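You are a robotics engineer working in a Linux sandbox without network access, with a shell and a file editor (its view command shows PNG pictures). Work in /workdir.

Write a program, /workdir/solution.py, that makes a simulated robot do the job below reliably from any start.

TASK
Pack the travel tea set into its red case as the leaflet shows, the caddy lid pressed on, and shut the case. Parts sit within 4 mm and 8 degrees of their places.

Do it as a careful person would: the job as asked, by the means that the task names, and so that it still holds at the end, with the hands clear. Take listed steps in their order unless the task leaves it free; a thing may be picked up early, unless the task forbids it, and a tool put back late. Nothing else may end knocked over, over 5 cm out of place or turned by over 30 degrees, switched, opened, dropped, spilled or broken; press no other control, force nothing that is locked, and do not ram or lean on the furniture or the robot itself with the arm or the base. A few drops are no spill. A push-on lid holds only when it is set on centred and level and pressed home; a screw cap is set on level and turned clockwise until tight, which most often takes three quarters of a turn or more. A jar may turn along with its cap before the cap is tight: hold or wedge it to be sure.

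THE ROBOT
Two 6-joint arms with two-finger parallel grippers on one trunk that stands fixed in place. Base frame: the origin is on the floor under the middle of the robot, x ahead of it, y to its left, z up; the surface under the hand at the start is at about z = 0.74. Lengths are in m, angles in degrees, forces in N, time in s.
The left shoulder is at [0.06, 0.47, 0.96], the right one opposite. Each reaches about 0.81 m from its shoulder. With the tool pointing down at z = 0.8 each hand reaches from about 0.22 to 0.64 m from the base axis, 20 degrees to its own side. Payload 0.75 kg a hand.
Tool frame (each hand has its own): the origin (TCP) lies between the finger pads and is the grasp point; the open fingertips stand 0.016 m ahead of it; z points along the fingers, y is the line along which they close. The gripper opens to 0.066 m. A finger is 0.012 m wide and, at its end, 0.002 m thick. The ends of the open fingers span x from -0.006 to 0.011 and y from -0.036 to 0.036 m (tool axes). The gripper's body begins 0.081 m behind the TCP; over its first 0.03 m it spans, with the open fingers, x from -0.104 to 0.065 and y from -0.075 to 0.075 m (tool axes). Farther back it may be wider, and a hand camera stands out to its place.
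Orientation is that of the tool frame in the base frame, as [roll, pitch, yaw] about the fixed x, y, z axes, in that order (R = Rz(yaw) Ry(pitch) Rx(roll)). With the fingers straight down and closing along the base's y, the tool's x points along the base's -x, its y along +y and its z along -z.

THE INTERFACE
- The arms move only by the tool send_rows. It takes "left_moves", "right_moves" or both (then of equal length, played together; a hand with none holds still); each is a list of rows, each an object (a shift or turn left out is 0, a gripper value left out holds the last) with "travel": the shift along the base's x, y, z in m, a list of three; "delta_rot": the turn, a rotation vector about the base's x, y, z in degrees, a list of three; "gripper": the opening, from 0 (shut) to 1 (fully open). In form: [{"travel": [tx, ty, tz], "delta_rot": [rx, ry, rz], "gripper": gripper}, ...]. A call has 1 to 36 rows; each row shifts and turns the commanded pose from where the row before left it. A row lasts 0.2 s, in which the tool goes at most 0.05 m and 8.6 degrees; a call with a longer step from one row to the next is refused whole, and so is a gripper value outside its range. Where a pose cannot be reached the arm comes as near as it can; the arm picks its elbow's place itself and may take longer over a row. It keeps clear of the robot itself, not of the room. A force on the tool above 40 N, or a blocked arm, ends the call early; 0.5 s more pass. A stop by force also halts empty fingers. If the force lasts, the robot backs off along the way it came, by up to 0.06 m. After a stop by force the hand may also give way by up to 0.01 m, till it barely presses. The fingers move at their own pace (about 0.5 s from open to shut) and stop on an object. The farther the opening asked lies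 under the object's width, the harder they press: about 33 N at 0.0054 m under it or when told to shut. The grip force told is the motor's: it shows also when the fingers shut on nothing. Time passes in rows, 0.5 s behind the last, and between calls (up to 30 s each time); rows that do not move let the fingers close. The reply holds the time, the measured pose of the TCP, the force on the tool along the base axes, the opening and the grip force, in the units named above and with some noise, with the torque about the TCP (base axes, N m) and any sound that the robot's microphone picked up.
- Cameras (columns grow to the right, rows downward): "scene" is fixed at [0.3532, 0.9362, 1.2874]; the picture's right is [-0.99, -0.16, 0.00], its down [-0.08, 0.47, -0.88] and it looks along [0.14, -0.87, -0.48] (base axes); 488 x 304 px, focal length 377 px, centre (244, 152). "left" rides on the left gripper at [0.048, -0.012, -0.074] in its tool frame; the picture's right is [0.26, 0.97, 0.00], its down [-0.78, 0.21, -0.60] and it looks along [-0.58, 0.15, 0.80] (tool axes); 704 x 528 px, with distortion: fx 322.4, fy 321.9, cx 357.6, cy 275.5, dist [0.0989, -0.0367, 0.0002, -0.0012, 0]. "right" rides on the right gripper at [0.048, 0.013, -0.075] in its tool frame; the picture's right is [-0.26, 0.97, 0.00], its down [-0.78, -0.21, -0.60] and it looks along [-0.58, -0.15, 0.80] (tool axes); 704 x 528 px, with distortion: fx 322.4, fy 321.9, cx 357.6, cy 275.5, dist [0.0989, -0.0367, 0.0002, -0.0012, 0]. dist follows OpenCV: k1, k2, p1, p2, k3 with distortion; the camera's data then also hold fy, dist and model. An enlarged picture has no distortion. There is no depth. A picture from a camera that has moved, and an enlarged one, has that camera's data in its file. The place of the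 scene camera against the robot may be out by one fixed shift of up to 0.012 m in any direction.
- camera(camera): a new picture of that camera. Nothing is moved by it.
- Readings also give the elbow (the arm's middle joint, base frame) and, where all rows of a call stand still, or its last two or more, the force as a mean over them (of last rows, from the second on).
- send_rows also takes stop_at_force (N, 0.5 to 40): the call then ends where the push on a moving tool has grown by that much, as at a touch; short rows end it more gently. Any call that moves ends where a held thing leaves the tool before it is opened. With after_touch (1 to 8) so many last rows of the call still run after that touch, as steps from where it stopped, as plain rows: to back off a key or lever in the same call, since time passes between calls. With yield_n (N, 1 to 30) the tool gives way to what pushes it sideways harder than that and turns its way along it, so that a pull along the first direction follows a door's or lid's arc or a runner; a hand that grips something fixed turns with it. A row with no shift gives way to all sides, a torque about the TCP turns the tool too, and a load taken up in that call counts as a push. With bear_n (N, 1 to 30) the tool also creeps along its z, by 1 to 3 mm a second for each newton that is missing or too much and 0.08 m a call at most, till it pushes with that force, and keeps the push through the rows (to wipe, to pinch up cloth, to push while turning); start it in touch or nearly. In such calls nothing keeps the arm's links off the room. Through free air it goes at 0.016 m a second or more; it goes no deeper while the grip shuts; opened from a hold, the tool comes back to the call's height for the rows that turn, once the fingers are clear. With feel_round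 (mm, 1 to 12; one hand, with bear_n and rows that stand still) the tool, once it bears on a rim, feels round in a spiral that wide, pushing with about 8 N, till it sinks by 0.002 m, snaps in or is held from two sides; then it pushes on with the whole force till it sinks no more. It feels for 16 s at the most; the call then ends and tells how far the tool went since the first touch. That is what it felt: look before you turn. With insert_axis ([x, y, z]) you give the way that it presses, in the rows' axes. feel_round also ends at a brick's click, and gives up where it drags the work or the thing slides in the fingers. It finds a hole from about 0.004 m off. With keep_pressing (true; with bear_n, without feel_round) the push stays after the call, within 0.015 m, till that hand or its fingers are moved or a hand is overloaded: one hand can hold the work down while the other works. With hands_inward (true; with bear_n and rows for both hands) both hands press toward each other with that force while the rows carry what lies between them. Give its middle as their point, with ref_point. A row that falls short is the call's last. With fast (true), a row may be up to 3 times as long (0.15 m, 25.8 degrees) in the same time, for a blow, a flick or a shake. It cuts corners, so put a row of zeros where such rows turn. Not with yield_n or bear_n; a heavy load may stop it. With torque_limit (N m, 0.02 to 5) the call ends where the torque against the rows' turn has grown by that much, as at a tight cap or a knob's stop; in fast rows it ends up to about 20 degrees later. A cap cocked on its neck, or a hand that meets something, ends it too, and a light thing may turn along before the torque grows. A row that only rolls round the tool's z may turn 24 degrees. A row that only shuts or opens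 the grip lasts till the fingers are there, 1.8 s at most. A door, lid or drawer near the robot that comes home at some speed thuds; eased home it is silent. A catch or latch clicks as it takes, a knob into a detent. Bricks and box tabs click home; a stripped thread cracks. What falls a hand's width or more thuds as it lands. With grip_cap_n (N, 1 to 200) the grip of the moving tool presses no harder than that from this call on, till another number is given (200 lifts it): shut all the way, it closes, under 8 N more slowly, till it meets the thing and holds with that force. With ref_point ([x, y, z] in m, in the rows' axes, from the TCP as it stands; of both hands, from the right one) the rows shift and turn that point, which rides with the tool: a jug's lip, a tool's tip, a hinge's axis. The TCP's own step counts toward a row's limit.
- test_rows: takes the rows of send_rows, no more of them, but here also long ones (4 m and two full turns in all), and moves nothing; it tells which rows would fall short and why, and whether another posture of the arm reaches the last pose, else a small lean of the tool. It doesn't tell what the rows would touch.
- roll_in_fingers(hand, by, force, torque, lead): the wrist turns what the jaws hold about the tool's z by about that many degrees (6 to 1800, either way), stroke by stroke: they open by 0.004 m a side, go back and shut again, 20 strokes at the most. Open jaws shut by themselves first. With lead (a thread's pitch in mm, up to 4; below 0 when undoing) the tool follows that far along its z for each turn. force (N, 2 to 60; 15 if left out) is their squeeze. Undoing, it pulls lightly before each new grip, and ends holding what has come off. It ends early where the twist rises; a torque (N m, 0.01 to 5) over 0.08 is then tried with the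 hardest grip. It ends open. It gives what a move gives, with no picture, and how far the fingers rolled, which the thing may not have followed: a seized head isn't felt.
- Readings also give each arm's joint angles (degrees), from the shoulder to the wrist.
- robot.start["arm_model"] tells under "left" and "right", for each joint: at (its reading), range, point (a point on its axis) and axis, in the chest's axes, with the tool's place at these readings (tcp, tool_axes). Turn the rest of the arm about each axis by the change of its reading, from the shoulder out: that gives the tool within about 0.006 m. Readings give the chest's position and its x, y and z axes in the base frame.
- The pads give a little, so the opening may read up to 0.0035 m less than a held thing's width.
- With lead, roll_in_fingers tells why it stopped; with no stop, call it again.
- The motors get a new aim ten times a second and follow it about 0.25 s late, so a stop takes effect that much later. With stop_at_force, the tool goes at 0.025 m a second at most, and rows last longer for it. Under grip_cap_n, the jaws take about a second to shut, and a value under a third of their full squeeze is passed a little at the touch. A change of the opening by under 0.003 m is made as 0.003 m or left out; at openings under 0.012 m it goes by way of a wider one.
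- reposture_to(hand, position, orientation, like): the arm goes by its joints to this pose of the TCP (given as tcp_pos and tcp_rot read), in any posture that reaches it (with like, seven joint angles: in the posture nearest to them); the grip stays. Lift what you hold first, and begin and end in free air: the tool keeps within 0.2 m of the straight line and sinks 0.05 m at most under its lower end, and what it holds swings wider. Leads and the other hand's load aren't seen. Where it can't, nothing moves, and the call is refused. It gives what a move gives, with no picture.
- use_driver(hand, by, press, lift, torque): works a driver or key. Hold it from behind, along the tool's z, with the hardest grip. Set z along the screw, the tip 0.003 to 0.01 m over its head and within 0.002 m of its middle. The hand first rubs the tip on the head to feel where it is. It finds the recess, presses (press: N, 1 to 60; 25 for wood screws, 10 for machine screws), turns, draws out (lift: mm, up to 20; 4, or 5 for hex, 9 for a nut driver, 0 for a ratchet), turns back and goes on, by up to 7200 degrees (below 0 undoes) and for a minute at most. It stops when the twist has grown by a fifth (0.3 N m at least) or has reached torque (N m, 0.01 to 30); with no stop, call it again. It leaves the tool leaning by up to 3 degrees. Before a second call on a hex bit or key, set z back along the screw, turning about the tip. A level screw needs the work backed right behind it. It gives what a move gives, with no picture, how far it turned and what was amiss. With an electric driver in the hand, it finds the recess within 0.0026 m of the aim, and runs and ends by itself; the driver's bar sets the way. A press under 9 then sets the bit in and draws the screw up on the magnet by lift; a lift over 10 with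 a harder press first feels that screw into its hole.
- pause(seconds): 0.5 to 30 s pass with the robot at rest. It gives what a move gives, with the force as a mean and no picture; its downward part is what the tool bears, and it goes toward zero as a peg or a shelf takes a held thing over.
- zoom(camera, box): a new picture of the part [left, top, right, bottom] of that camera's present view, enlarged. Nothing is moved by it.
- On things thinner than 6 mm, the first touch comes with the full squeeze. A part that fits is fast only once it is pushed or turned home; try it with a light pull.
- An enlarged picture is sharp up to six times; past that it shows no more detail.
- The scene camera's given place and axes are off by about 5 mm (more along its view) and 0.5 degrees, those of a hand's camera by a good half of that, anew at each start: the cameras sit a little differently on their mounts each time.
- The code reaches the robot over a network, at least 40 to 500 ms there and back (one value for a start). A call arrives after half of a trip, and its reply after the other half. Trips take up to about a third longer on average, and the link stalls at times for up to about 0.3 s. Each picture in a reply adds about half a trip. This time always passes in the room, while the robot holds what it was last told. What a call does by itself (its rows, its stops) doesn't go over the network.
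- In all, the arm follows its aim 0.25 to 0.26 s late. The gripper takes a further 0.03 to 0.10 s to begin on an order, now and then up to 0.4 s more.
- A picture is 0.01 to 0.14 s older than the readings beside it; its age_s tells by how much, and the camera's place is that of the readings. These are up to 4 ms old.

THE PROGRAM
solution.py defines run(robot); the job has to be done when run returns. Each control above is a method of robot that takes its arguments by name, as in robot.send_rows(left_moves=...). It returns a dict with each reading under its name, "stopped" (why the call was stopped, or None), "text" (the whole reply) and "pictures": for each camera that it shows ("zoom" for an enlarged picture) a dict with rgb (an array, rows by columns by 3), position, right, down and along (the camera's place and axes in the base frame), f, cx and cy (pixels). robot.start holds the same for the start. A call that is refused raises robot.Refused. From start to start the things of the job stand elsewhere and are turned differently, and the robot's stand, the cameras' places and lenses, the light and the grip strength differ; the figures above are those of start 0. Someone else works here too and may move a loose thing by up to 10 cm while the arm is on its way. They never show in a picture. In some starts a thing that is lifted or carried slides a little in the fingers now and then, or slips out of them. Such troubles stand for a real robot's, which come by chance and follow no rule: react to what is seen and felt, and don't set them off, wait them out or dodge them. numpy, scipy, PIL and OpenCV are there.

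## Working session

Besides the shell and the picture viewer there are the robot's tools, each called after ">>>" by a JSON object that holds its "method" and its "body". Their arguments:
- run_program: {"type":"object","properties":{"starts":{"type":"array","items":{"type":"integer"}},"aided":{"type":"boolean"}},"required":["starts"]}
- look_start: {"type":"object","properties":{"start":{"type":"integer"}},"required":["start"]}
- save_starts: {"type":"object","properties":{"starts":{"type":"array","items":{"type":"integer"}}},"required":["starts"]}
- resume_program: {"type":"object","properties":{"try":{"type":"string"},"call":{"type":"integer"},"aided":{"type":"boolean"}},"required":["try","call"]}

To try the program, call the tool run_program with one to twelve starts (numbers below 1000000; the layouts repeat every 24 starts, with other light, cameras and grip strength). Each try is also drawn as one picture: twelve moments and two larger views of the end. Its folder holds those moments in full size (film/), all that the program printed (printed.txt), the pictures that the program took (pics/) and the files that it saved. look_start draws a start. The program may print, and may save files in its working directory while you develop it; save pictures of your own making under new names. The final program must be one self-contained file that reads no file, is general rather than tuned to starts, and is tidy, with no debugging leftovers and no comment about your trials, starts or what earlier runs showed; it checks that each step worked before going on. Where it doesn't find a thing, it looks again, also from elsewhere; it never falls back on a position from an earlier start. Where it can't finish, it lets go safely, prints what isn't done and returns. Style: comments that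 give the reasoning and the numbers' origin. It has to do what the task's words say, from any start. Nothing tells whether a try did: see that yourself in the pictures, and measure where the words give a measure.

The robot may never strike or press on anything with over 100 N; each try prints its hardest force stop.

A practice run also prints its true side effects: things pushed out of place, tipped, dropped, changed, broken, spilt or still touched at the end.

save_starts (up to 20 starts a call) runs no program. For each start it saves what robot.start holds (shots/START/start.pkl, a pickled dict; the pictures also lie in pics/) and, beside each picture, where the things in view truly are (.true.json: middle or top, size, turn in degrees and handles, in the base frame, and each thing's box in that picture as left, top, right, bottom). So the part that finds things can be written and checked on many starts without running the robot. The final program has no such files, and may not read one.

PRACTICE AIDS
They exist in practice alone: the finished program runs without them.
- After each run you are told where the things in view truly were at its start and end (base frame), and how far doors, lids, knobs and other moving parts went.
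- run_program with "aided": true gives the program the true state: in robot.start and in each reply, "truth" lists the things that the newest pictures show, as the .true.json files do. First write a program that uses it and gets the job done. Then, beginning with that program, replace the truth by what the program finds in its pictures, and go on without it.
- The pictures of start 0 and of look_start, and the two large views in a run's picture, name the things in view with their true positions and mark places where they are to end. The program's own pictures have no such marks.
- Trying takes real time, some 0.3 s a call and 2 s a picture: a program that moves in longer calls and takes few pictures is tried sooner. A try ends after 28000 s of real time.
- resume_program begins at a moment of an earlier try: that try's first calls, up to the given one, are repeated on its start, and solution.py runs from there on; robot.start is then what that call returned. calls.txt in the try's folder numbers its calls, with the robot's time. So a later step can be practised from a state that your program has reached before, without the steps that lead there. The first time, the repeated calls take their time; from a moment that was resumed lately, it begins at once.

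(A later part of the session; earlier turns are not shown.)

```bash
cd /workdir && sed -n 1,420p src/90_packing.py
```

```text
# ---------------------------------------------------------------- packing

FIRM = 34                                   # N: push fits and catches take up to 25, the joints' friction some more


class Packer(Watcher):
    """Does the job, looking before and after each step."""

    unsure = False                          # whether there has been trouble since things were last seen
    under_way = False                       # whether a slide of the case has been begun and not ended

    # -- taking and leaving

    def reach_down(self, arm, tool):
        """Lowers the open fingers round what they are to grip."""
        left = arm.lower(PAD, carry(tool, PAD[None])[0], 7 * MM, 20 * MM)
        arm.relax()
        if left > 3 * MM:
            raise Trouble('something is in the way of the fingers')

    def take(self, arm, part, grip):
        arm.width = width_in(part, grip)
        self.travel(arm, backed_off(part, part.pose @ grip), opening_for(arm.width))
        view = View(arm)
        self.see_part([view], part)
        self.review(view, but=part)
        arm.settle(clear_of(part, part.pose @ grip), 3 * MM)
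        self.reach_down(arm, part.pose @ grip)
        self.see_part([View(arm)], part)
        arm.set_fingers(arm.width - 10 * MM)            # far enough under its width for the full squeeze
        note('opening', arm.opening / MM, 'width', part.width / MM)  #DEV
        arm.held, arm.hold = part, inverse(arm.tool) @ part.pose
        arm.hold[1, 3] -= carry(arm.hold @ grip, PAD[None])[0, 1]       # the fingers centre it
        arm.hold = inverse(settled(part, inverse(arm.hold)[None])[0])
        arm.settle(shifted(arm.tool, (HOVER + part.depth * bool(self.supports(part, part.pose))) * UP), 6 * MM)
        self.see_held(View(arm))

    def carry_over(self, arm, pose, height):
        """Brings the held part above a pose. Returns the turn, if any, that it is best set down with."""
        strain, turns = self.strain(arm, arm.held, pose, inverse(arm.hold)[None], spare=0)
        if not np.isfinite(strain[0]):
            raise Trouble(f'the {arm.held.name} cannot be set down as it is held')
        self.travel(arm, shifted(pose @ turns[0] @ inverse(arm.hold), height * UP))
        return turns[0]

    def let_go(self, arm):
        """Opens the fingers and lifts them off. Returns a view from there."""
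        part = arm.held
        arm.relax()
        part.pose, arm.held = arm.tool @ arm.hold, None
        arm.set_fingers(opening_for(arm.width))
        gripping = arm.tool
        arm.settle(clear_of(part, gripping), 5 * MM)
        arm.glide(backed_off(part, gripping))
        return View(arm)

    def set_aside(self, arm, pose):
        part = arm.held
        pose = pose @ self.carry_over(arm, pose, HOVER)
        view = View(arm)
        self.see_held(view)
        self.review(view)
        arm.settle(shifted(pose @ inverse(arm.hold), HOVER / 2 * UP), 3 * MM)
        arm.touch_down(arm.hold[:3, 3], pose[:3, 3])
        note('aside', ((arm.tool @ arm.hold)[:3, 3] - pose[:3, 3]) / MM)  #DEV
        view = self.let_go(arm)
        part.pose = upright((*part.pose[:2, 3], TABLE), yaw_of(part.pose))
        self.see_part([view], part)

    def put_down(self, arm):
        """Sets the held part on the table, at a place from which it can be taken afresh."""
        seating = self.seating(arm.held)
        for onward in (seating, np.zeros(seating.shape)):       # in a grip that will seat it, or else in any
            pose = self.stopover(arm.held, arm, inverse(arm.hold)[None], np.zeros(1), onward)[2]
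            if pose is not None:
                return self.set_aside(arm, pose)
        raise Trouble(f'there is no place to put the {arm.held.name} down')

    # -- seating

    def take_aim(self, arm):
        """One picture of the held part and its seat: most errors are the same for both, and drop out."""
        view, part = View(arm), arm.held
        if not self.see_held(view):
            raise Trouble(f'the {part.name} cannot be made out in the fingers')
        self.see_case(view)
        if part.below is not None:
            fit = self.fit_home([view], part.below, 2 * MM)
            if fit.hits > 25 and fit.share > 0.5:
                part.below.pose = fit.pose

    def insert(self, arm, seat):
        """Lowers the held part into a seat, or else lifts it off again. Tells whether it is well inside."""
        part = arm.held
        # A bar's length is hard to judge. So the end by the camera goes in first, a little short,
        # and slides up to the slot's end; the slot's sides then guide the rest.
        ahead = np.array([part.is_bar * np.sign(arm.hold[0, 0]), 0, 0])
        first = arm.hold @ frame(part.radius * ahead)
        entry = seat @ frame((part.radius - 3.5 * MM) * ahead, turn('y', 4 * DEG * ahead[0]))
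        # Only a little way up: should the stopper have caught after all, the caddy stays in its hole.
        above = shifted(entry @ inverse(first), (part.depth + 8 * MM) * UP)
        arm.settle(above, 3 * MM)
        arm.lower(first[:3, 3], entry[:3, 3] + (part.depth + 2.5 * MM) * UP, 3 * MM, 20 * MM)
        if arm.lower(first[:3, 3], entry[:3, 3] + (part.depth - 3 * MM) * UP, 1.5 * MM, 7 * MM) < 1.5 * MM:
            gripped = frame(carry(inverse(arm.hold), PAD[None])[0] * np.abs(ahead))
            left = arm.lower((arm.hold @ gripped)[:3, 3], (seat @ gripped @ frame(2.5 * MM * ahead))[:3, 3],
                             (1 if part.is_bar else 3) * MM, (3 if part.is_tight else 9) * MM)
            if part.is_tight or left < 0.6 * part.depth:    # what is tight goes no deeper by itself
                return True
        arm.glide(above)
        return False

    def seat(self, arm):
        part = arm.held
        spin = self.carry_over(arm, part.seat(self.case), part.depth + HOVER)
        for attempt in range(5 if part.is_bar else 10):     # each miss swings a bar further in the fingers
            self.take_aim(arm)
            # If it keeps landing on the rim, the aim itself may be off: it is then varied, along a spiral.
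            varied = turn('z', 2.4 * attempt) @ (0.15 * MM * max(attempt - 1, 0), 0, 0)
            if self.insert(arm, shifted(part.seat(self.case) @ spin, varied)):
                break
        else:
            raise Trouble(f'the {part.name} does not go into its seat')
        view = self.let_go(arm)
        self.see_case(view)
        part.pose = part.seat(self.case) @ spin
        if not part.period:
            self.see_part([view], part)
        if part.period or not (part.is_tight or self.sits_well(part)):
            self.see_from_above(part, view)

    def misfit(self, part):
        """How far a part is off its seat, as a share of the 4 mm allowed, or of 6 of the 8 degrees."""
        off = inverse(part.seat(self.case)) @ part.pose
        aside = carry(off, part.height / 2 * UP[None])[0, :2]
        proud = np.max(part.corners(off)[:, 2]) - np.max(part.corners(np.eye(4))[:, 2])
        twist = wrap(yaw_of(off), part.period) if part.period else 0
        return max(norm([*aside, proud]) / (4 * MM), norm([tilt_of(off), twist, part.roll]) / (6 * DEG))

    def sits_well(self, part):
        return part.snapped if part.snaps else self.misfit(part) < 1

    def press(self, places, without):
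        """Presses on one of the places with shut fingers, harder and harder until something snaps in.

        Returns how far above the place the fingertips were in the end.
        """
        arm, tool, tip = self.plan_push(places, without)
        place = carry(tool, tip[None])[0]
        self.travel(arm, shifted(tool, HOVER * UP), 0)
        arm.settle(shifted(tool, HOVER / 2 * UP), 3 * MM)
        arm.touch_down(tip, place)
        touching, height = arm.joints, (arm.place_of(tip) - place)[2]
        for push in np.arange(6, FIRM + 1, 4):
            if self.heard_catch():
                break
            try:
                arm.bear_down(touching, push)
            except Trouble:
                if push < 30:
                    raise
                break                       # with the friction that it reads, the robot's own limit is reached
            height = (arm.place_of(tip) - place)[2]
            note('  push', push, arm.force, (arm.place_of(tip) - place) / MM)  #DEV
        arm.relax()
        arm.glide(shifted(tool, HOVER * UP))
        arm.set_fingers(0.03)               # so that the camera sees between them
        return height

    def heard_catch(self):
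        return any(sound in arm.heard for arm in self.arms for sound in ('snap', 'click'))

    def listen_afresh(self):
        for arm in self.arms:
            arm.heard = ''

    def press_home(self, part):
        self.press(carry(part.pose, part.height * UP[None]), [part])
        part.snapped = self.heard_catch()
        view = View(self.busy)
        self.see_case(view)
        self.see_part([view], part)

    def bring(self, part, arm, grip, stopover):
        note('plan', part.name, arm.side, **self.noted)  #DEV
        self.take(arm, part, grip)
        self.listen_afresh()
        if stopover is None:
            self.seat(arm)
        else:
            self.set_aside(arm, stopover)

    def move(self, part, keep_off=None):
        """Brings a part to its seat or a step nearer to it; with keep_off, out of the way of these solids."""
        for _ in range(4):
            try:
                plan = self.plan(part, keep_off)
            except Trouble:
                if keep_off or self.can_pack(part):
                    self.bring(*self.plan_clearing(part, keep_off))
                else:
                    self.place_case()
            else:
                return self.bring(part, *plan)
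        raise Trouble(f'the {part.name} stays hemmed in')

    def pack(self, part):
        presses = 0
        for _ in range(6):
            if self.sits_well(part) and (presses or part.snapped or not part.is_tight):
                part.pose = upright((*part.pose[:2, 3], part.seat(self.case)[2, 3]), yaw_of(part.pose))
                part.packed = True
                return
            if part.is_tight and self.misfit(part) < 2.8 and presses < 3:
                self.press_home(part)
                presses += 1
            else:
                self.move(part)
                presses = 0
        raise Trouble(f'the {part.name} does not come to sit in its place')

    def sort_cups(self):
        """The cups are alike, so each is to go to the hole on its own side."""
        cups = [part for part in self.loose_parts() if part.kind == 'cup']
        for cup, pose in zip(cups, sorted((cup.pose for cup in cups), key=lambda pose: (inverse(self.case) @ pose)[0, 3])):
            cup.pose = pose

    def inspect(self):
        """Looks at all that can still be seen in the case, and packs again what has left its place."""
        tops = list({part.stack: part for part in self.parts}.values())     # the last of each stack
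        for part in tops:
            if not part.packed:
                self.pack(part)
        points = np.concatenate([carry(part.pose, part.outline[::12, 0]) for part in tops])
        views = self.anchored(self.scan(self.nearest_first(self.case[:3, 3])[0], points, 3, (0.18, 0.3)))
        if not views:
            raise Trouble('the packed case cannot be seen')
        for part in tops:
            self.see_part(views, part)
            part.packed = self.sits_well(part)
            if not part.packed:
                raise Trouble(f'the {part.name} has left its place')

    # -- the case

    def stroke(self, path):
        """Pinches the foam and slides the case some way along a path. Returns the rest of the path."""
        arm, grip, width, steps = self.plan_stroke(path)
        self.travel(arm, shifted(self.case @ grip, 0.04 * UP), opening_for(width))
        view = View(arm)
        self.see_case(view)
        self.review(view)
        arm.settle(shifted(self.case @ grip, 0.02 * UP), 3 * MM)
        self.reach_down(arm, self.case @ grip)
        arm.set_fingers(width - 10 * MM)
        note('pinch', arm.opening / MM, width / MM)  #DEV
        hold, trim = inverse(arm.tool) @ self.case, arm.trim
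        try:
            for case in path[:steps]:
                arm.follow(shifted(case @ inverse(hold), MM * UP), pace=0.3)
                # The trim makes up for the case's drag, but must not build up against the table.
                arm.trim = trim + 0.8 * (arm.trim - trim)
                note('  slid', as_six(inverse(case) @ arm.tool @ hold) / ([MM] * 3 + [DEG] * 3), arm.force, arm.opening / MM)  #DEV
        finally:
            arm.trim, case = trim, arm.tool @ hold
            self.put_case(upright((*case[:2, 3], FOAM_TOP), yaw_of(case)))
        arm.relax()
        arm.set_fingers(opening_for(width))
        arm.settle(shifted(arm.tool, 0.04 * UP), 6 * MM)
        self.find_case_again()
        return path[steps:]

    def place_case(self):
        """Slides the case to where the hands can work in it, unless they can as it stands."""
        for _ in range(3):
            if not self.under_way and self.is_workable():
                return
            self.under_way = False
            goal, swing, parts = self.plan_case()
            path = self.slide_to(goal, swing)
            # What the tray and the open lid sweep over, with 2 cm to spare.
            swept = [Solid.between(case, (-0.18, -0.135, -0.03), (0.18, 0.23, 0.03)) for case in path[::-3]]
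            for part in parts:
                self.move(part, swept + case_solids(goal))
            self.under_way = True
            while len(path):
                path = self.stroke(path)
            self.under_way = False

    def lower_lid(self):
        """Leads the lid down by its handle, held so lightly that the bar turns in the fingers."""
        cost, arm, rows = self.plan_lid()
        if not np.isfinite(cost):
            raise Trouble('neither hand can reach the handle')
        note('lid', arm.side, cost, rows[::4].ravel() / DEG)  #DEV
        tools = np.concatenate([self.handle_grips(row[0], row[None, 1:]) for row in rows])
        back = frame((0, 0, -0.03))
        self.travel(arm, tools[0] @ back, 24 * MM)
        arm.settle(tools[0], 2 * MM)
        arm.send([arm.aim] * 6, 0, grip_cap_n=8)
        for tool, angle in zip(tools[1:], rows[1:, 0]):
            if not 6 * MM < arm.opening < 15 * MM:          # the bar is 10 mm thick
                raise Trouble('the handle is not in the fingers')
            arm.follow(tool, pace=0.3 if angle > 10 * DEG else 0.1, free=False)
            self.lid_angle = angle
            note('  lid', angle / DEG, (arm.place_of(PAD) - carry(tool, PAD[None])[0]) / MM, arm.force, arm.opening / MM)  #DEV
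        arm.relax()
        arm.set_fingers(20 * MM, grip_cap_n=200)
        arm.glide(arm.tool @ back)

    def shut(self):
        if self.lid_angle > 4 * DEG:
            self.listen_afresh()
            self.lower_lid()
        near_front = grid(span(60, 30) * MM, (-85 * MM,), (HINGE[2] + LID_DEPTH,))
        height = self.press(carry(self.case, near_front), ['lid'])
        note('shut', self.heard_catch(), height / MM)  #DEV
        if not self.heard_catch() and height > 3 * MM:
            raise Trouble('the lid does not go down')

    # -- going on after trouble

    def withdraw(self, arm):
        """Frees the hand from whatever it was at: straight up, or back along the fingers if there is more room."""
        arm.relax()
        if arm.held:
            with contextlib.suppress(Trouble):
                self.feel_held(arm)
        if not arm.held and arm.squeeze > 3:
            arm.set_fingers(opening_for(arm.opening), grip_cap_n=200)
        steps = grid((0,), (0,), np.arange(0.01, 0.051, 0.01))
        ways = [shifted(arm.tool, steps), arm.tool @ frame(-steps)][:1 if arm.held else 2]
        ways = [way[np.minimum.accumulate(arm.leeway(way)) > -3 * DEG] for way in ways]
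        solids = self.solids([arm.held, 'lost'])
        rooms = [min(arm.clearance(way, solids, arm.opening).min(), 2 * MM) if len(way) else -1 for way in ways]
        if max(rooms) > -1:
            arm.follow(ways[np.argmax(rooms)])

    def regroup(self):
        """After trouble nothing is taken for granted: the hand is freed, and the things are seen afresh."""
        self.withdraw(self.busy)
        if self.lid_angle < LID_OPEN:
            self.see_lid()
        else:
            self.find_case_again()
        self.find_lost()
        for arm in self.arms:
            if arm.held:
                self.put_down(arm)

    def insist(self, step, *things):
        for attempt in range(7):
            try:
                if self.unsure:
                    self.regroup()
                self.unsure = False
                mark(' '.join([step.__name__] + [thing.name for thing in things]) + "'" * attempt)  #DEV
                return step(*things)
            except Trouble as trouble:
                print('Trouble:', trouble)
                self.unsure = True
        raise Trouble('no way on was found')

    def do_job(self):
        self.calibrate()
        self.survey()
        with contextlib.suppress(Trouble):  # it is tried again when a part can't be packed otherwise
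            self.insist(self.place_case)
        self.sort_cups()
        for part in self.parts:
            self.insist(self.pack, part)
        self.insist(self.inspect)
        self.insist(self.shut)

    def clear_hands(self):
        for arm in sorted(self.arms, key=lambda arm: arm is not self.busy):
            try:
                if arm.held:
                    self.put_down(arm)
                self.park(arm)
            except Trouble as trouble:
                print(f'The {arm.side} hand stays where it is:', trouble)


def run(robot):
    packer = Packer(robot)
    try:
        packer.do_job()
        print('The tea set is packed and the case is shut.')
    except Trouble as trouble:
        unpacked = [part.name for part in packer.parts if not part.packed]
        print(f'Not done, as {trouble}. The case is not shut. Not packed:', ', '.join(unpacked) or 'nothing')
        with contextlib.suppress(Trouble):
            packer.withdraw(packer.busy)
    packer.clear_hands()
```

```bash
cd /workdir && cat src/30_arm.py && cat src/80_watching.py
```

```text
# ---------------------------------------------------------------- the arms
# Link lengths follow from arm_model. The six angles here are: the waist's heading, the upper
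# arm's pitch below level, the elbow's bend, the forearm's roll, the wrist's bend and its roll.

UPPER_ARM, FOREARM, WRIST_TO_TCP = 0.3058, 0.3000, 0.1997
FOOT_TO_SHOULDER = 0.127
TOOL_IN_WRIST = np.array([[0.0, 0, 1], [0, 1, 0], [-1, 0, 0]])
DOWN = np.diag([-1.0, 1, -1])
TIP = 16 * MM                               # the fingertips stand this far ahead of the TCP
PAD = np.array([3.9 * MM, 0, TIP])          # the middle between their edges, which are what grips
FULL_OPEN = 66 * MM
STIFFNESS = np.array([45, 260, 220, 80, 37, 10])    # N m per radian: the forces read, over the command's lead
MOST_TRIM = np.array([1.5, 1.7, 3, 1.5, 2, 1.5]) * DEG     # a greater lead would press with over 20 N on what is in the way

# The joints' ranges in those angles, less some room for corrections. The elbow and the wrist
# also stay off straight, where a small move of the tool needs a large one of the joints.
JOINT_LOW = np.array([-150, -150, 18, -120, 16, -168]) * DEG
JOINT_HIGH = np.array([150, -9.7, 150, 120, 122, 168]) * DEG

# What calibration finds for an arm, with the spread expected of it: the joints' zeros,
# the shift and tilt of the arm's foot, the shift and turn of the camera on its mount.
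ERROR_SPREAD = np.r_[np.array([1.5, 0.7, 0.7, 3, 2, 3]) * DEG,
                     1.5 * MM, 1.5 * MM, 0.5 * MM, 0.4 * DEG, 0.4 * DEG, 0.01 * DEG,
                     [3.5 * MM] * 3, [0.3 * DEG] * 3]


def lags(joints):
    """How far the command leads the joints: to carry the arm, and for friction whichever way they move.

    At the shoulder both grow with the wrist's distance. The figures are means over many moves.
    """
    reach = UPPER_ARM * np.cos(joints[1]) + FOREARM * np.cos(joints[1] + joints[2])
    return np.array([0, -2.4 * reach, -0.7, 0, 0.25, 0]) * DEG, np.array([0.1, 1.7 * reach, 0.35, 0.15, 0.1, 0]) * DEG


def tool_rotation(heading, tilt=0.0, lean=0.0):
    """Fingers down, swung toward the heading by tilt (about their closing line), then sideways by lean."""
    return turn('z', heading) @ turn('x', lean) @ turn('y', -np.asarray(tilt)) @ DOWN


def finger_corners(opening, side, levels):
    """Corners of one finger's cross-sections, at the given distances behind its tip."""
    levels = np.asarray(levels) * MM
    steps = np.array([0, 56, 66, 74, 90]) * MM

    def taper(*values):
        return np.interp(levels, steps, values) * MM

    xs = taper(-1.2, -21.3, -24, -24, -20), taper(8.9, 27.3, 31, 28, 20)
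    ys = taper(0, 5.3, 5.3, 5.3, 5.3), taper(2.5, 24, 26, 26, 26)
    return np.concatenate([np.c_[x, side * (opening / 2 + y), TIP - levels] for x in xs for y in ys])


def hand_balls(opening):
    """The hand as balls (x, y, z, radius) in the tool's frame, measured in side views."""
    balls = []
    for side in (-1, 1):
        corners = finger_corners(opening, side, (0, 9, 19, 30, 43, 56, 70)).reshape(4, -1, 3)
        points = np.concatenate([*corners, (corners[1] + corners[3]) / 2])
        balls.append(np.c_[points, np.zeros(len(points))])
    rail = grid((-16, 12), span(63, 21), (-87,), (18,))
    housing = grid((-90, -66, -42), (-7, 7), (-118,), (22,))
    others = np.array([(55, 13, -84, 14), (55, -13, -84, 14), (36, 0, -88, 16),
                       (-6, 0, -125, 34), (0, 0, -157, 34), (0, 0, -195, 30)])
    return np.concatenate(balls + [rail * MM, housing * MM, others * MM])


class Arm:
    """One arm: its calibrated geometry, and moves that allow for the joints' friction."""

    def __init__(self, robot, side):
        self.robot, self.side = robot, side
        self.outward = 1 if side == 'left' else -1
        start = robot.start
        self.shoulder = np.add(start['arm_model'][side]['point'][1], start['chest position'])
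        self.errors = np.zeros(len(ERROR_SPREAD))
        self.read(start)
        self.mount = inverse(self.tool) @ camera_pose(start['pictures'][side])
        self.lens = Lens(start['pictures'][side])
        self.white = np.zeros(3)            # the logarithms of the foam's colour in this camera
        self.trim = np.zeros(6)             # what the command's lead was last seen to lack
        self.aim = self.resting(self.joints)    # the commanded pose, as joint angles
        self.held = None                    # the part in the fingers,
        self.hold = None                    # its pose in the tool's frame,
        self.width = 0.0                    # and its width where it is held
        self.heard = ''                     # the sounds during its moves

    # -- geometry; errors = 0 gives the poses that the robot reads and is commanded in

    def root(self, errors):
        foot = frame(self.shoulder - FOOT_TO_SHOULDER * UP)
        return foot @ small_move(errors[6:12]) @ frame(FOOT_TO_SHOULDER * UP)

    def links(self, joints, errors):
        """Poses of the forearm, at the elbow, and of the tool."""
        q = np.moveaxis(joints + errors[:6], -1, 0)
        upper = turn('z', q[0]) @ turn('y', q[1])
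        forearm = self.root(errors) @ frame(UPPER_ARM * upper[..., 0], upper @ turn('y', q[2]))
        wrist = turn('x', q[3]) @ turn('y', q[4]) @ turn('x', q[5]) @ TOOL_IN_WRIST
        return forearm, forearm @ frame([FOREARM, 0, 0] + WRIST_TO_TCP * wrist[..., 2], wrist)

    def joints_for(self, tool, errors=None):
        """Joint angles, elbow up, for tool poses. Out of reach, the elbow comes out straight."""
        errors = self.errors if errors is None else errors
        tool = inverse(self.root(errors)) @ tool
        x, y, z = np.moveaxis(tool[..., :3, 3] - WRIST_TO_TCP * tool[..., :3, 2], -1, 0)
        far = np.clip(np.sqrt(x * x + y * y + z * z), 0.05, UPPER_ARM + FOREARM - 1e-6)
        waist = np.arctan2(y, x)
        pitch = -np.arctan2(z, np.hypot(x, y)) - np.arccos(
            (UPPER_ARM ** 2 + far ** 2 - FOREARM ** 2) / (2 * UPPER_ARM * far))
        elbow = np.arccos((far ** 2 - UPPER_ARM ** 2 - FOREARM ** 2) / (2 * UPPER_ARM * FOREARM))
        w = turn('y', -pitch - elbow) @ turn('z', -waist) @ tool[..., :3, :3] @ TOOL_IN_WRIST.T
        return np.stack([waist, pitch, elbow, np.arctan2(w[..., 1, 0], -w[..., 2, 0]),
                         np.arccos(np.clip(w[..., 0, 0], -1, 1)),
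                         np.arctan2(w[..., 0, 1], w[..., 0, 2])], -1) - errors[:6]

    def leeway(self, tools):
        """How far the tightest joint stays from its limit; below zero a pose is out of reach."""
        joints = self.joints_for(tools)
        return np.minimum(joints - JOINT_LOW, JOINT_HIGH - joints).min(-1)

    def eye_at(self, joints, errors):
        """The camera's pose: x to the picture's right, y down, z along the view."""
        mount = frame(errors[12:15]) @ self.mount @ small_move(np.r_[0, 0, 0, errors[15:18]])
        return self.links(joints, errors)[1] @ mount

    @property
    def tool(self):
        return self.links(self.joints, self.errors)[1]

    @property
    def eye(self):
        return self.eye_at(self.joints, self.errors)

    def clearance(self, tools, solids, opening, load=None):
        """For each tool pose, the least gap from hand, forearm and load (points) to the solids."""
        balls = hand_balls(opening)
        if load is not None:
            balls = np.r_[balls, np.c_[load, np.zeros(len(load))]]
        along = grid(np.linspace(0, FOREARM, 11), (0,), (0,))
        forearm = self.links(self.joints_for(tools), self.errors)[0]
        points = np.concatenate([carry(tools, balls[:, :3]), carry(forearm, along)], 1)
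        radii = np.r_[balls[:, 3], np.full(len(along), 28 * MM)]
        gaps = np.full(points.shape[:2], 0.05)      # more room than this is of no interest
        sizes = np.broadcast_to(radii, gaps.shape)
        for solid in solids:
            corners = solid.corners()
            near = np.all((points > corners.min(0) - 0.085) & (points < corners.max(0) + 0.085), -1)
            gaps[near] = np.minimum(gaps[near], solid.distance(points[near]) - sizes[near])
        # Only fingers and load may come down to the table.
        body = radii > 0
        return np.minimum(gaps.min(1), (points[:, body, 2] - radii[body]).min(1) - TABLE)

    # -- motion

    def read(self, reply):
        rotation = Rotation.from_euler('xyz', reply[self.side + '_tcp_rot'], degrees=True).as_matrix()
        self.joints = self.joints_for(frame(reply[self.side + '_tcp_pos'], rotation), 0 * self.errors)
        self.opening = reply[self.side + '_opening']
        self.squeeze = reply[self.side + '_finger_force']
        self.force = np.array(reply[self.side + '_force'])  #DEV

    def resting(self, joints):
        """The command under which the joints stay at these angles."""
        return joints + lags(joints)[0] + self.trim

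    def send(self, aims, opening=None, pace=1.0, **options):
        """Commands the joint angles in turn."""
        poses = self.links(np.array([self.aim, *aims]), 0 * self.errors)[1]
        rows = []
        for before, after in zip(poses, poses[1:]):
            travel = after[:3, 3] - before[:3, 3]
            swing = Rotation.from_matrix(after[:3, :3] @ before[:3, :3].T).as_rotvec(degrees=True)
            count = int(max(norm(travel) / 0.049, norm(swing) / 8.5) / pace) + 1   # a row's limits
            rows += [{'travel': (travel / count).tolist(), 'delta_rot': (swing / count).tolist()}
                     for _ in range(count)]
        if opening is not None:
            rows[0]['gripper'] = float(np.clip(opening / FULL_OPEN, 0, 1))
        for first in range(0, len(rows), 36):
            try:
                reply = self.robot.send_rows(**{self.side + '_moves': rows[first:first + 36]}, **options)
            except self.robot.Refused as refusal:
                raise Trouble(f'the {self.side} arm refused a move: {refusal}') from None
            self.read(reply)
            self.heard += ''.join(line for line in reply['text'].splitlines() if line.startswith('heard'))
            if reply['stopped'] or 'out of reach' in reply['text']:
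                # A stop makes the measured pose the command, and the arm has sagged some way since.
                self.trim = np.zeros(6)
                self.aim = self.joints + (0.5 if reply['stopped'] else 1) * lags(self.joints)[0]
                raise Trouble(f'the {self.side} arm: {reply["stopped"] or "fell short"}')
        self.aim = np.array(aims[-1])

    def drive(self, path, opening=None, pace=1.0, free=True, **options):
        """Takes the joints through a list of angles; free says that the move ends out of touch.

        Each joint is commanded ahead by its friction's lag. That lead is taken back at the end,
        or the joint would creep on for seconds.
        """
        last, way, aims = self.joints, np.zeros(6), []
        for joints in path:
            moves = np.abs(joints - last) > 0.02 * DEG
            way, last = np.where(moves, np.sign(joints - last), way), np.where(moves, joints, last)
            aims.append(self.resting(joints) + way * lags(joints)[1])
        self.send(aims + [aims[-1], aims[-1], self.resting(path[-1])], opening, pace, **options)
        if free:
            self.trim = np.clip(self.trim + np.clip(path[-1] - self.joints, -DEG, DEG), -MOST_TRIM, MOST_TRIM)

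    def reckon(self):
        """Rows are relative, so the commanded pose is only reckoned. A trim that lasts shows the error in that."""
        self.aim, self.trim = self.aim - 0.3 * self.trim, 0.7 * self.trim

    def follow(self, tools, opening=None, pace=1.0, free=True, **options):
        self.drive(self.joints_for(np.reshape(tools, (-1, 4, 4))), opening, pace, free, **options)

    def glide(self, tool, step=8 * MM, free=True, **options):
        """Moves in a straight line, by one step in 0.2 s."""
        self.follow(straight(self.tool, tool, step), free=free, **options)

    def place_of(self, point):
        return carry(self.tool, np.array([point]))[0]

    def settle(self, tool, tolerance):
        """Glides to a pose, and on till the fingertips are there."""
        for _ in range(4):
            self.glide(tool)
            if norm(self.place_of(PAD) - carry(tool, PAD[None])[0]) < tolerance:
                break
        if _ > 1: note('settle', _, (self.place_of(PAD) - carry(tool, PAD[None])[0]) / MM)  #DEV

    def nudge(self, by):
        """Shifts the command itself."""
        exact = 0 * self.errors
        self.send([self.joints_for(shifted(self.links(self.aim, exact)[1], by), exact)])

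    def lower(self, point, goal, step, slack):
        """Lowers a point of the tool's frame to the goal, steering it sideways after each step.

        Going one way only, the joints follow to within 1 mm. It ends early once the command has
        gone on by slack without the tool. Returns the height that is left.
        """
        behind = 0.0
        for _ in range(40):
            off = goal - self.place_of(point)
            TRACE.append(off)  #DEV
            if off[2] > -0.4 * MM or behind > slack:
                break
            down = min(step, 0.5 * MM - 0.7 * off[2])
            self.nudge((*np.clip(0.6 * off[:2], -MM, MM), -down))
            sunk = goal[2] - self.place_of(point)[2] - off[2]
            behind = behind + down - sunk if sunk < 0.5 * down else 0.0
        trace()  #DEV
        return -off[2]

    def touch_down(self, point, goal):
        """Lowers a point of the tool's frame until it bears on something at about the goal."""
        self.lower(point, goal + 2 * MM * UP, 4 * MM, 16 * MM)
        self.lower(point, goal - 3 * MM * UP, 1.5 * MM, 2 * MM)

    def bear_down(self, joints, force):
        """Commands so far past these joint angles that the fingertips push straight down with that force."""
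        tools = self.links(joints + np.r_[np.zeros((1, 6)), 1e-4 * np.eye(6)], self.errors)[1]
        heights = carry(tools, PAD[None])[:, 0, 2]
        self.send([self.resting(joints) + force * (heights[0] - heights[1:]) / 1e-4 / STIFFNESS])

    def relax(self):
        """Takes back whatever the arm presses with."""
        self.send([self.resting(self.joints)])

    def set_fingers(self, opening, **options):
        self.send([self.aim, self.aim], opening, **options)


# ---------------------------------------------------------------- seeing things again

class Watcher(Planner):
    """Keeps the scene up to date, as things slide, fall or are moved by someone else."""

    def hide(self, view, outline, pose, without):
        """Masks whatever stands between the camera and an outline."""
        points = carry(pose, outline[:, 0]) + 3 * MM * UP       # clear of what it stands on
        return view.mask([solid for solid in self.solids(without + ['lost'])
                          if solid.hides(view.eye[:3, 3], points).any()])

    def nearest_first(self, place):
        """The arms, first the one that more easily looks at a place."""
        return sorted(self.arms, key=lambda arm: norm(place - arm.shoulder) - 0.15 * (arm is self.busy))

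    # -- the case

    def fit_case(self, view):
        self.hide(view, FOAM_OUTLINE, self.case, ['tray'])
        return Fit([view], FOAM_OUTLINE, self.case, [3 * MM, 3 * MM, 0.5 * MM, 0.1 * DEG, 0.1 * DEG, DEG],
                   (12, 8, 5, 3, 2), signed=True)

    def see_case(self, view):
        """Finds the foam as this camera sees it from here, if it shows at all."""
        fit = self.fit_case(view)
        shown('case', view, FOAM_OUTLINE, fit, as_six(inverse(self.case) @ fit.pose))  #DEV
        if fit.seen >= 20:
            if fit.share < 0.4:
                raise Trouble('the case is not where it was')
            self.put_case(fit.pose)

    def anchored(self, views):
        """Copies of the views, each with its camera's pose made to agree with the foam that it shows."""
        views = [copy.copy(view) for view in views]
        for view in views:
            fit = self.fit_case(view)
            if fit.hits > 30 and fit.share > 0.5:
                view.eye = self.case @ inverse(fit.pose) @ view.eye
        return views

    def find_case_again(self):
        """Looks at the whole case from some way off, for where it stands and how far its lid is open."""
        for arm in self.nearest_first(self.case[:3, 3]) * 3:
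            for view in self.scan(arm, carry(self.case, FOAM_OUTLINE[::4, 0]), 1, (0.25, 0.45)):
                fits = [self.fit_case(view)]
                for guess in search_case(view.mask([]))[:4] if fits[0].share < 0.7 else []:
                    with self.supposing(case=upright((*guess.pose[:2, 3], FOAM_TOP), yaw_of(guess.pose))):
                        fits.append(self.fit_case(view))
                fit = max(fits, key=lambda fit: fit.hits)
                shown('case', view, FOAM_OUTLINE, fit, as_six(inverse(self.case) @ fit.pose))  #DEV
                if fit.hits > 30 and fit.share > 0.55:
                    return self.put_case(fit.pose)
        raise Trouble('the case cannot be made out')

    def see_lid(self):
        """Finds how far the lid is open."""
        outline, angles = lid_outline(), np.arange(0, LID_OPEN + DEG, DEG)
        points = carry(lid_pose(self.case, self.lid_angle), outline[::5, 0]) + 0.02 * UP
        views = [view.mask([]) for view in self.scan(self.busy, points, 2, (0.25, 0.45))]
        if not views:
            raise Trouble('the lid cannot be seen')
        lid = inverse(self.case) @ ranked(views, outline, lid_pose(self.case, angles), 3)[0]
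        self.lid_angle = tilt_of(lid)
        note('lid at', self.lid_angle / DEG)  #DEV

    # -- the parts

    def lose(self, part):
        """Notes that a part is not where it was. Returns the trouble that this is."""
        part.lost_at, part.pose, part.packed = np.r_[part.pose[:2, 3], TABLE], None, False
        return Trouble(f'the {part.name} is not where it was')

    def feel_held(self, arm):
        """The pads give by up to 3.5 mm; fingers that have shut twice as far are empty."""
        part = arm.held
        part.pose = arm.tool @ arm.hold
        if arm.opening < max(arm.width - 7 * MM, 0.5 * MM):
            arm.held = None
            raise self.lose(part)

    def see_held(self, view):
        """Finds how the part lies in the fingers, where it may have slid or swung. Tells whether it could."""
        arm, part = view.arm, view.arm.held
        self.feel_held(arm)
        pad = view.tool @ frame(PAD)
        in_pad = frame(-PAD) @ arm.hold
        outline = moved(part.edges(), in_pad)
        fits = []
        for reach in (1, 3):
            moves = small_move(grid(span(3 * reach, 1) * MM, (0,), span(4 * reach, 1) * MM,
                                    (0,), span(9 * reach, 1.5) * DEG, (0,)))
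            fits.append(locate([view.mask([])], outline, pad @ moves, 2, [2 * MM] * 3 + [2 * DEG, 5 * DEG, 2 * DEG]))
            if fits[-1].share > 0.6:
                break
        fit = max(fits, key=lambda fit: fit.hits)
        shown('held', view, outline, fit, as_six(inverse(pad) @ fit.pose))  #DEV
        if fit.share > 0.35:
            part.pose = fit.pose @ in_pad
            arm.hold = inverse(view.tool) @ part.pose
        return fit.share > 0.35

    def fit_home(self, views, part, within):
        """Fits a part as sitting right down in its seat, up to that far from where it is thought to be."""
        outline, shifts = part.edges(sunk=True), span(within, MM)
        home = upright((*part.pose[:2, 3], part.seat(self.case)[2, 3]), yaw_of(part.pose))
        for view in views:
            self.hide(view, outline, home, [part] + self.supports(part, home))
        fit = locate(views, outline, home @ frame(grid(shifts, shifts, (0,))), 1.5,
                     [within, within, 0.1 * MM, 0.1 * DEG, 0.1 * DEG, 3 * DEG])
        shown(part.name, views[0], outline, fit, as_six(inverse(part.seat(self.case)) @ fit.pose))  #DEV
        return fit

    def fit_seated(self, views, part):
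        """Fits a part at its seat: as being home, unless it clearly stands proud or askew."""
        home, outline = self.fit_home(views, part, 4 * MM), part.edges(sunk=True)
        if home.share < 0.8:
            guess = part.pose if tilt_of(part.pose) > 5 * DEG else shifted(home.pose, 4 * MM * UP)
            askew = fit_askew(views, part, outline, guess)
            if askew.hits > max(1.2 * home.hits, 20) and askew.share > 0.55 and askew.pose[2, 3] > home.pose[2, 3] - MM:
                shown(part.name, views[0], outline, askew, as_six(inverse(part.seat(self.case)) @ askew.pose))  #DEV
                return askew
        return home

    def see_part(self, views, part):
        """Finds a part near where it was."""
        if self.at_seat(part, part.pose):
            fit = self.fit_seated(views, part)
        else:
            fit = fit_standing([self.hide(view, part.outline, part.pose, [part]) for view in views],
                               part, part.pose, afresh=False)
            shown(part.name, views[0], part.edges(), fit, as_six(inverse(part.pose) @ fit.pose))  #DEV
        # A part that is there bears out over half of its outline, the wood's grain about a third.
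        if fit.share < 0.45 or off_colour(views, part, fit.pose) > 0.28:
            note('hue', off_colour(views, part, fit.pose))  #DEV
            raise self.lose(part)
        part.seen_at(fit.pose)

    def see_from_above(self, part, close_view):
        """A second look at a seated part, from where all of it shows and a spout stands out from the foam."""
        views = self.anchored(self.scan(self.busy, carry(part.pose, part.edges(sunk=True)[::4, 0]), 2, (0.14, 0.22)))
        self.see_part(views + [close_view], part)
        if views and part.spout is not None:
            part.pose = turned_to_spout(views, part, part.pose)
        note('above', part.name, self.misfit(part), wrap(yaw_of(part.pose) - yaw_of(self.case)) / DEG, yaw_of(part.pose) / DEG, [t['yaw'] for t in truth_of(part.name)])  #DEV

    def review(self, view, but=None):
        """Checks the loose parts that a view shows well, since any of them may have been moved."""
        for part in self.loose_parts():
            ray = view.eye[:3, 3] - part.pose[:3, 3] - part.height * UP
            if part is not but and norm(ray) < 0.3 and ray[2] > 0.4 * norm(ray):
                if self.hide(view, part.outline, part.pose, [part]).trace(part.outline, part.pose)[2].mean() > 0.4:
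                    self.see_part([view], part)

    def find_lost(self):
        """Looks for the parts that have gone, round about where they were and then ever further."""
        for radius in (0.14, 0.14, 0.3, 0.3, 1.0):
            lost = [part for part in self.parts if part.pose is None]
            if not lost:
                return
            middle = lost[0].lost_at
            points = middle + grid(span(radius, 0.02), span(radius, 0.02), (0.03,))
            points = points[(norm(points - middle) < radius) & (self.table.distance(points) < 0)]
            arms = self.nearest_first(middle)[:1 if radius < 0.2 else 2]
            views = [view for arm in arms for view in self.scan(arm, points, 3 if radius < 1 else 7, (0.2, 0.4))]
            if views:
                for part in lost:           # it may be in its seat after all
                    if norm((part.seat(self.case)[:3, 3] - part.lost_at)[:2]) < 0.03:
                        part.pose = part.seat(self.case)
                        with contextlib.suppress(Trouble):
                            self.see_part(self.anchored(views), part)
                # What has slipped from the fingers may also stand in a hole, on the foam or on the bars.
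                self.identify(views, Chart(points.min(0) - 0.08, points.max(0) + 0.08, 1.5 * MM),
                              (TABLE, FOAM_TOP - 16 * MM, FOAM_TOP - 8 * MM, FOAM_TOP, FOAM_TOP + 9 * MM))
        if lost[0].pose is None:
            raise Trouble(f'the {lost[0].name} is nowhere to be seen')
```

```bash
cd /workdir && cat src/20_things.py && cat dev/t52.py && cat dev/sub.py && cat dev/tro.sh && cat dev/build.py && ls
```

```text
# ---------------------------------------------------------------- the tea set
# All sizes were measured in enlarged pictures. The case's frame lies in the middle of the
# foam's top, x to the right as the leaflet draws it and y toward the hinge.

FOAM_TOP = TABLE + 30 * MM
FOAM_HALF = np.array([150, 105]) * MM
CASE_HALF = np.array([158, 113]) * MM
HINGE = np.array([0, 114, 2]) * MM
LID_DEPTH = 82 * MM
LID_OPEN = 102 * DEG
HANDLE = np.array([0, -253, 27]) * MM       # the middle of its bar, from the hinge, lid shut

# Round holes as x, y, radius; slots as x, y, half length, half width.
HOLES = {name: np.array(size) * MM for name, size in {
    'teapot': (-98, 57.7, 28.25), 'jug': (-6, 57.7, 27.5), 'caddy': (84, 57.7, 25.7),
    'cup 1': (-108, -64.5, 24), 'cup 2': (-36, -64.5, 24),
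    'cup 3': (36, -64.5, 24), 'cup 4': (108, -64.5, 24)}.items()}
SLOTS = {name: np.array(size) * MM for name, size in {
    'tongs': (-58, -4.4, 71.1, 9.05), 'scoop': (90, -4.4, 43.6, 15.05)}.items()}


def foam_outline():
    """The foam's edges, each run so that the bright foam lies to its right."""
    border = rectangle((0, 0), FOAM_HALF, 0, 12 * MM, 12 * MM)
    border[:, 1] *= -1
    return np.concatenate([circle(hole[2], 0, hole[:2], count=32) for hole in HOLES.values()]
                          + [rectangle(slot[:2], slot[2:4], 0, 6 * MM, 2 * MM) for slot in SLOTS.values()]
                          + [border])


FOAM_OUTLINE = foam_outline()


def lid_pose(case, angle):
    return case @ frame(HINGE, turn('x', -angle))


def lid_outline():
    """The twelve edges of the lid, each facing the way of either side that it bounds."""
    half = np.r_[CASE_HALF, LID_DEPTH / 2]
    middle, axes = np.array([0, -HINGE[1], half[2]]), np.diag(half)
    return np.concatenate([line(middle + one * axes[i] + other * axes[j] - axes[3 - i - j],
                                middle + one * axes[i] + other * axes[j] + axes[3 - i - j], 12 * MM, one * axes[i])
                           for i in range(3) for j in range(3) if i != j for one in (-1, 1) for other in (-1, 1)])


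def case_solids(case, angle=LID_OPEN):
    """The tray, then the hollow lid: four walls, its padded top and the handle."""
    x, y, wall, pad = CASE_HALF[0], -2 * CASE_HALF[1] - MM, 8 * MM, 58 * MM
    pieces = [((-x, y, 0), (wall - x, 0, LID_DEPTH)), ((x - wall, y, 0), (x, 0, LID_DEPTH)),
              ((-x, y, 0), (x, y + wall, LID_DEPTH)), ((-x, -wall, 0), (x, 0, LID_DEPTH)),
              ((-x, y, pad), (x, 0, LID_DEPTH)),
              (HANDLE - np.array([46, 5, 5]) * MM, HANDLE + np.array([46, 27, 5]) * MM)]
    tray = Solid.between(case, (*-CASE_HALF, TABLE - FOAM_TOP), (*CASE_HALF, HINGE[2]))
    return [tray] + [Solid.between(lid_pose(case, angle), *piece) for piece in pieces]


# Each part's hue: the logarithms of red and of blue over green, with the foam taken as white.
HUES = {'tongs': (0.13, -0.2), 'scoop': (0.15, -0.3), 'teapot': (0.34, 0), 'basket': (-0.04, 0.16),
        'teapot lid': (0.27, 0.05), 'jug': (-0.02, 0.1), 'strainer': (0.18, -0.39), 'caddy': (-0.24, 0.02),
        'stopper': (-0.03, 0.17), 'caddy lid': (-0.19, -0.01), 'cup': (-0.23, 0.02)}

# The leaflet, an A3 sheet, leans back from its frame's x axis: half its width, its upper edge's y and z.
LEAFLET = np.array([210, 139, 263]) * MM


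def leaflet_solid(pose):
    """The sheet with 1 cm to spare, and the room behind it."""
    sheet = pose @ frame((0, 0, 0), turn('x', np.arctan2(LEAFLET[2], LEAFLET[1])))
    return Solid.between(sheet, (-LEAFLET[0] - 0.01, -0.01, -0.15), (LEAFLET[0] + 0.01, norm(LEAFLET[1:]) + 0.01, 0.005))


class Part:
    """A part of the set. Its frame lies in the middle of its foot, turned like the case's once packed.

    Sizes are given in mm. shape lists stacked cylinders as (radius, top), or one bar as (half
    length, half width, top). rings lists circles as (radius, z) or (radius, z, overhang). grip
    is the fingertips' height and the width there. The part goes on the one below, or in the foam,
    with its foot at the height rise; it is then sunk into that by depth, with that much play.
    """

    def __init__(self, name, shape, rings, grip, depth, play, below=None, rise=None, extra=()):
        self.name, self.kind, self.below = name, name.rstrip(' 1234'), below
        self.stack = below.stack if below else name
        self.shape = np.array(shape) * MM
        self.is_bar = self.shape.shape[1] == 3
        self.radius, self.half_width, self.height = self.shape[:, [0, -2, -1]].max(0)
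        self.grip_z, self.width = np.array(grip) * MM
        self.depth, self.play = depth * MM, play * MM
        self.rims = [np.array(ring) * MM for ring in rings if len(ring) == 2]
        self.outline = np.concatenate([circle(ring[0] * MM, ring[1] * MM, (0, 0), *ring[2:]) for ring in rings]
                                      + list(extra))
        self.spout = None                   # its outline, if there is one
        self.period = 0.0                   # the least turn that leaves it looking the same
        self.offset = frame((0, 0, rise * MM) if below else (*{**HOLES, **SLOTS}[name][:2], -self.depth))
        self.is_tight = False               # whether it has to be pressed home
        self.snaps = False                  # whether that can be heard
        self.pose = None                    # None while it isn't known
        self.roll = 0.0                     # how far a bar has rolled from that pose
        self.lost_at = None                 # where it was last, if it has gone from there
        self.packed = self.snapped = False

    def seen_at(self, pose):
        """Notes a pose. Fingers that shut on a rolled bar set it straight, so its roll is kept apart."""
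        self.roll = self.is_bar * np.arctan2(pose[2, 1], pose[2, 2])
        middle = self.height / 2 * UP
        self.pose, self.lost_at = pose @ frame(middle, turn('x', -self.roll)) @ frame(-middle), None

    def solids(self, pose=None):
        pose = self.pose if pose is None else pose
        feet = np.r_[0, self.shape[:-1, -1]]
        solids = [Solid.between(pose, (-size[0], -size[-2], foot), (size[0], size[-2], size[-1]), not self.is_bar)
                  for size, foot in zip(self.shape, feet)]
        if self.spout is not None:
            solids.append(Solid.between(pose, self.spout[:, 0].min(0), self.spout[:, 0].max(0)))
        return solids

    def edges(self, sunk=False):
        """Its outline with the spout; sunk leaves out what its seat covers."""
        outline = self.outline if self.spout is None else np.r_[self.outline, self.spout]
        return outline[outline[:, 0, 2] >= sunk * self.depth]

    def corners(self, pose):
        return np.concatenate([solid.corners() for solid in self.solids(pose)])

    def seat(self, case):
        """Where it belongs: on the part below as that was last seen, else as the leaflet has it."""
        if self.below is None:
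            return case @ self.offset
        return (self.below.pose if self.below.packed else self.below.seat(case)) @ self.offset


def spout_outline(reach, z, slope, length, end_radius, root_radius):
    """A spout toward -y: its end face, and both sides, which only stand out from the pot if seen from above or behind."""
    end = frame((0, -reach * MM, z * MM), turn('x', (90 - slope) * DEG))
    sides = [line(*carry(end, np.array([(side * end_radius, 0, 0), (side * root_radius, 0, -length)]) * MM),
                  1.5 * MM, end[:3, 1]) for side in (-1, 1)]
    return np.concatenate([moved(circle(end_radius * MM, 0, count=24), end)] + sides)


def edge(start, end, facing=UP, step=4):
    return line(np.array(start) * MM, np.array(end) * MM, step * MM, facing)


def tongs_outline():
    """Two arms, 3 mm thick and 16 mm tall, joined by a block at the -x end. Its edges are rounded off."""
    end, outer, inner, top, foot = 69.8, 7.85, 5.15, 15.4, 0.6
    edges = [edge((x, -inner, top), (x, inner, top), step=1) for x in (-end, -50)]
    edges.append(edge((-end, -inner, foot), (-end, inner, foot), (-1, 0, -0.05), 1))
    for side in (-1, 1):
        outward = (0, side, -0.1)
        edges += [edge((-end, side * outer, top), (end, side * outer, top)),
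                  edge((-50, side * inner, top), (end, side * inner, top)),
                  edge((-end, side * outer, foot), (end, side * outer, foot), outward),
                  edge((end, side * 6, top), (end, side * 7, top), step=0.2)]
        edges += [edge((x, side * outer, 2), (x, side * outer, 14), outward, 2) for x in (-end, end)]
    return edges


def scoop_outline():
    """Half a pipe with a 3 mm wall, open upward."""
    edges = [edge((-42.5, y, 16), (42.5, y, 16)) for y in (-14, -11, 11, 14)]
    for end in (-1, 1):
        face = frame(np.array([end * 42.5, 0, 14]) * MM, turn('y', end * np.pi / 2))
        inner, outer = (moved(circle(radius * MM, 0, count=28), face) for radius in (11, 14))
        inner[:, 2] = UP
        edges += [ring[ring[:, 0, 2] < 15 * MM] for ring in (inner, outer)]
    return edges


def tea_set():
    """The parts, in the leaflet's order."""
    tongs = Part('tongs', [(70, 8, 16)], [], (8, 16), 7, 1.0, extra=tongs_outline())
    scoop = Part('scoop', [(42.5, 14, 16)], [], (8, 28), 7, 1.0, extra=scoop_outline())
    teapot = Part('teapot', [(27, 16), (30, 57)], [(27.2, 57.2), (23.6, 57.2), (25.3, 0, 0.25)], (35, 60), 16, 3)
    basket = Part('basket', [(22, 35), (27, 45)], [(27, 45), (20.5, 45), (27, 35.7, 0), (19.8, 1.3, 0.25)],
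                  (38, 54), 35, 3, teapot, 22)
    pot_lid = Part('teapot lid', [(26, 10), (8.5, 23.5)], [(26, 9), (8.5, 22.5), (25.8, 7.5, 0)],
                   (14, 16), 7, 1.4, basket, 38)
    jug = Part('jug', [(28, 66)], [(28, 66), (25, 66), (28.1, 46, 0), (28.1, 40, 0), (25, 0, 0.1)], (50, 56), 16, 2)
    strainer = Part('strainer', [(22, 14), (29, 24)], [(29, 24), (26, 24), (29, 14, 0)], (16, 58), 14, 5, jug, 52)
    caddy = Part('caddy', [(25, 48), (21.5, 60)],
                 [(21.5, 60), (19.4, 60), (25, 48, 0), (25.1, 43, 0), (25.1, 39.7, 0), (25, 0, 0)], (35, 50), 16, 0.7)
    stopper = Part('stopper', [(21.5, 9), (7, 21)], [(21.5, 9), (6, 21), (7, 9, 0)],
                   (13, 14), 7, 0.6, caddy, 53)
    caddy_lid = Part('caddy lid', [(25, 32)], [(25.2, 30.7), (16, 32), (13, 32), (25.2, 0, 0)], (20, 50), 12, 0.4, caddy, 48)
    cups = [Part(f'cup {k}', [(22, 14), (25, 36)], [(25, 36), (22.5, 36)], (24, 48), 16, 5)
            for k in (1, 2, 3, 4)]
    teapot.spout = spout_outline(39.3, 56.3, 66, 12, 3.9, 5)
    jug.spout = spout_outline(34.1, 63.9, 55, 7, 4.4, 5.6)
    tongs.period = teapot.period = jug.period = 2 * np.pi
    scoop.period = np.pi
    stopper.is_tight = caddy_lid.is_tight = caddy_lid.snaps = True
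    return [tongs, scoop, teapot, basket, pot_lid, jug, strainer, caddy, stopper, caddy_lid, *cups]


# dry planning of the whole job from a survey snapshot: t52.py RUN...
from snap import *
def bring(sc,part,arm,grip,via):
    e=Rotation.from_matrix(grip[:3,:3]@DOWN).as_euler('ZYX',degrees=True)
    OUT.append(f"{part.name}{'>' if via is not None else ''}{arm.side[0].upper()}{-e[1]:.0f}"+(f"/{e[2]:.0f}" if abs(e[2])>1 else ''))
    part.pose=part.seat(sc.case) if via is None else via;sc.busy=arm
def stroke(sc,path):
    k=sc.plan_stroke(path)[3];sc.put_case(path[k-1]);OUT.append(f'STROKE{k}{fmt(sc.case[:2,3])}');return path[k:]
def press_home(sc,part):sc.plan_push(carry(part.pose,part.height*UP[None]),[part]);part.snapped=part.snaps
Packer.bring,Packer.stroke,Packer.press_home=bring,stroke,press_home
for run in sys.argv[1:]:
    OUT=[];sc=load(run,'place_case');t0=time.time()
    try:
        sc.place_case();sc.sort_cups()
        for p in sc.parts:sc.pack(p)
        OUT.append('lid%.1f'%sc.plan_lid()[0])
    except Trouble as t:OUT.append('FAIL '+str(t))
    P(run,round(time.time()-t0),', '.join(OUT))
def sub(p,*pairs):
    p='/workdir/src/'+p;s=open(p).read()
    for a,b in zip(pairs[::2],pairs[1::2]):
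        assert s.count(a)==1,(p,a,s.count(a)); s=s.replace(a,b)
    open(p,'w').write(s)
def cut(p,a,b,new):
    p='/workdir/src/'+p;s=open(p).read();i=s.index(a);j=s.index(b,i) if b else len(s)
    open(p,'w').write(s[:i]+new+s[j:])
#!/bin/bash
# tro.sh RUN : troubles per start, repeated ones folded
for d in /workdir/runs/$1_start*; do echo "--- $(basename $d) $(grep real $d/notes.txt)"; grep -E "PRINT" $d/notes.txt | sed 's/PRINT //; s/Trouble: //; s/(the readings.*//; s/; the commanded.*//' | awk '{k=$1; $1=""; if($0!=p){if(n)print k0,p,"x"n; p=$0;k0=k;n=0} n++} END{print k0,p,"x"n}' | cut -c1-${2:-120}; done
#!/usr/bin/env python3
# build.py [final | experiment-file]
import glob,sys
src=''.join(open(f).read() for f in sorted(glob.glob('/workdir/src/[0-9]*.py')))
if sys.argv[1:]==['final']:
    src=''.join(l for l in src.splitlines(True) if '#DEV' not in l).rstrip()+'\n'
else:
    src+=open('/workdir/dev/devhead.py').read()
    open('/workdir/dev/lib.py','w').write(src)
    if sys.argv[1:]:src+=open(sys.argv[1]).read()
    src+='\n_run=run\ndef run(robot): dev_run(_run,robot)\n'
open('/workdir/solution.py','w').write(src);compile(src,'solution.py','exec');print(len(src.splitlines()),'lines')
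dev
pics
runs
shots
solution.py
src
start0
```

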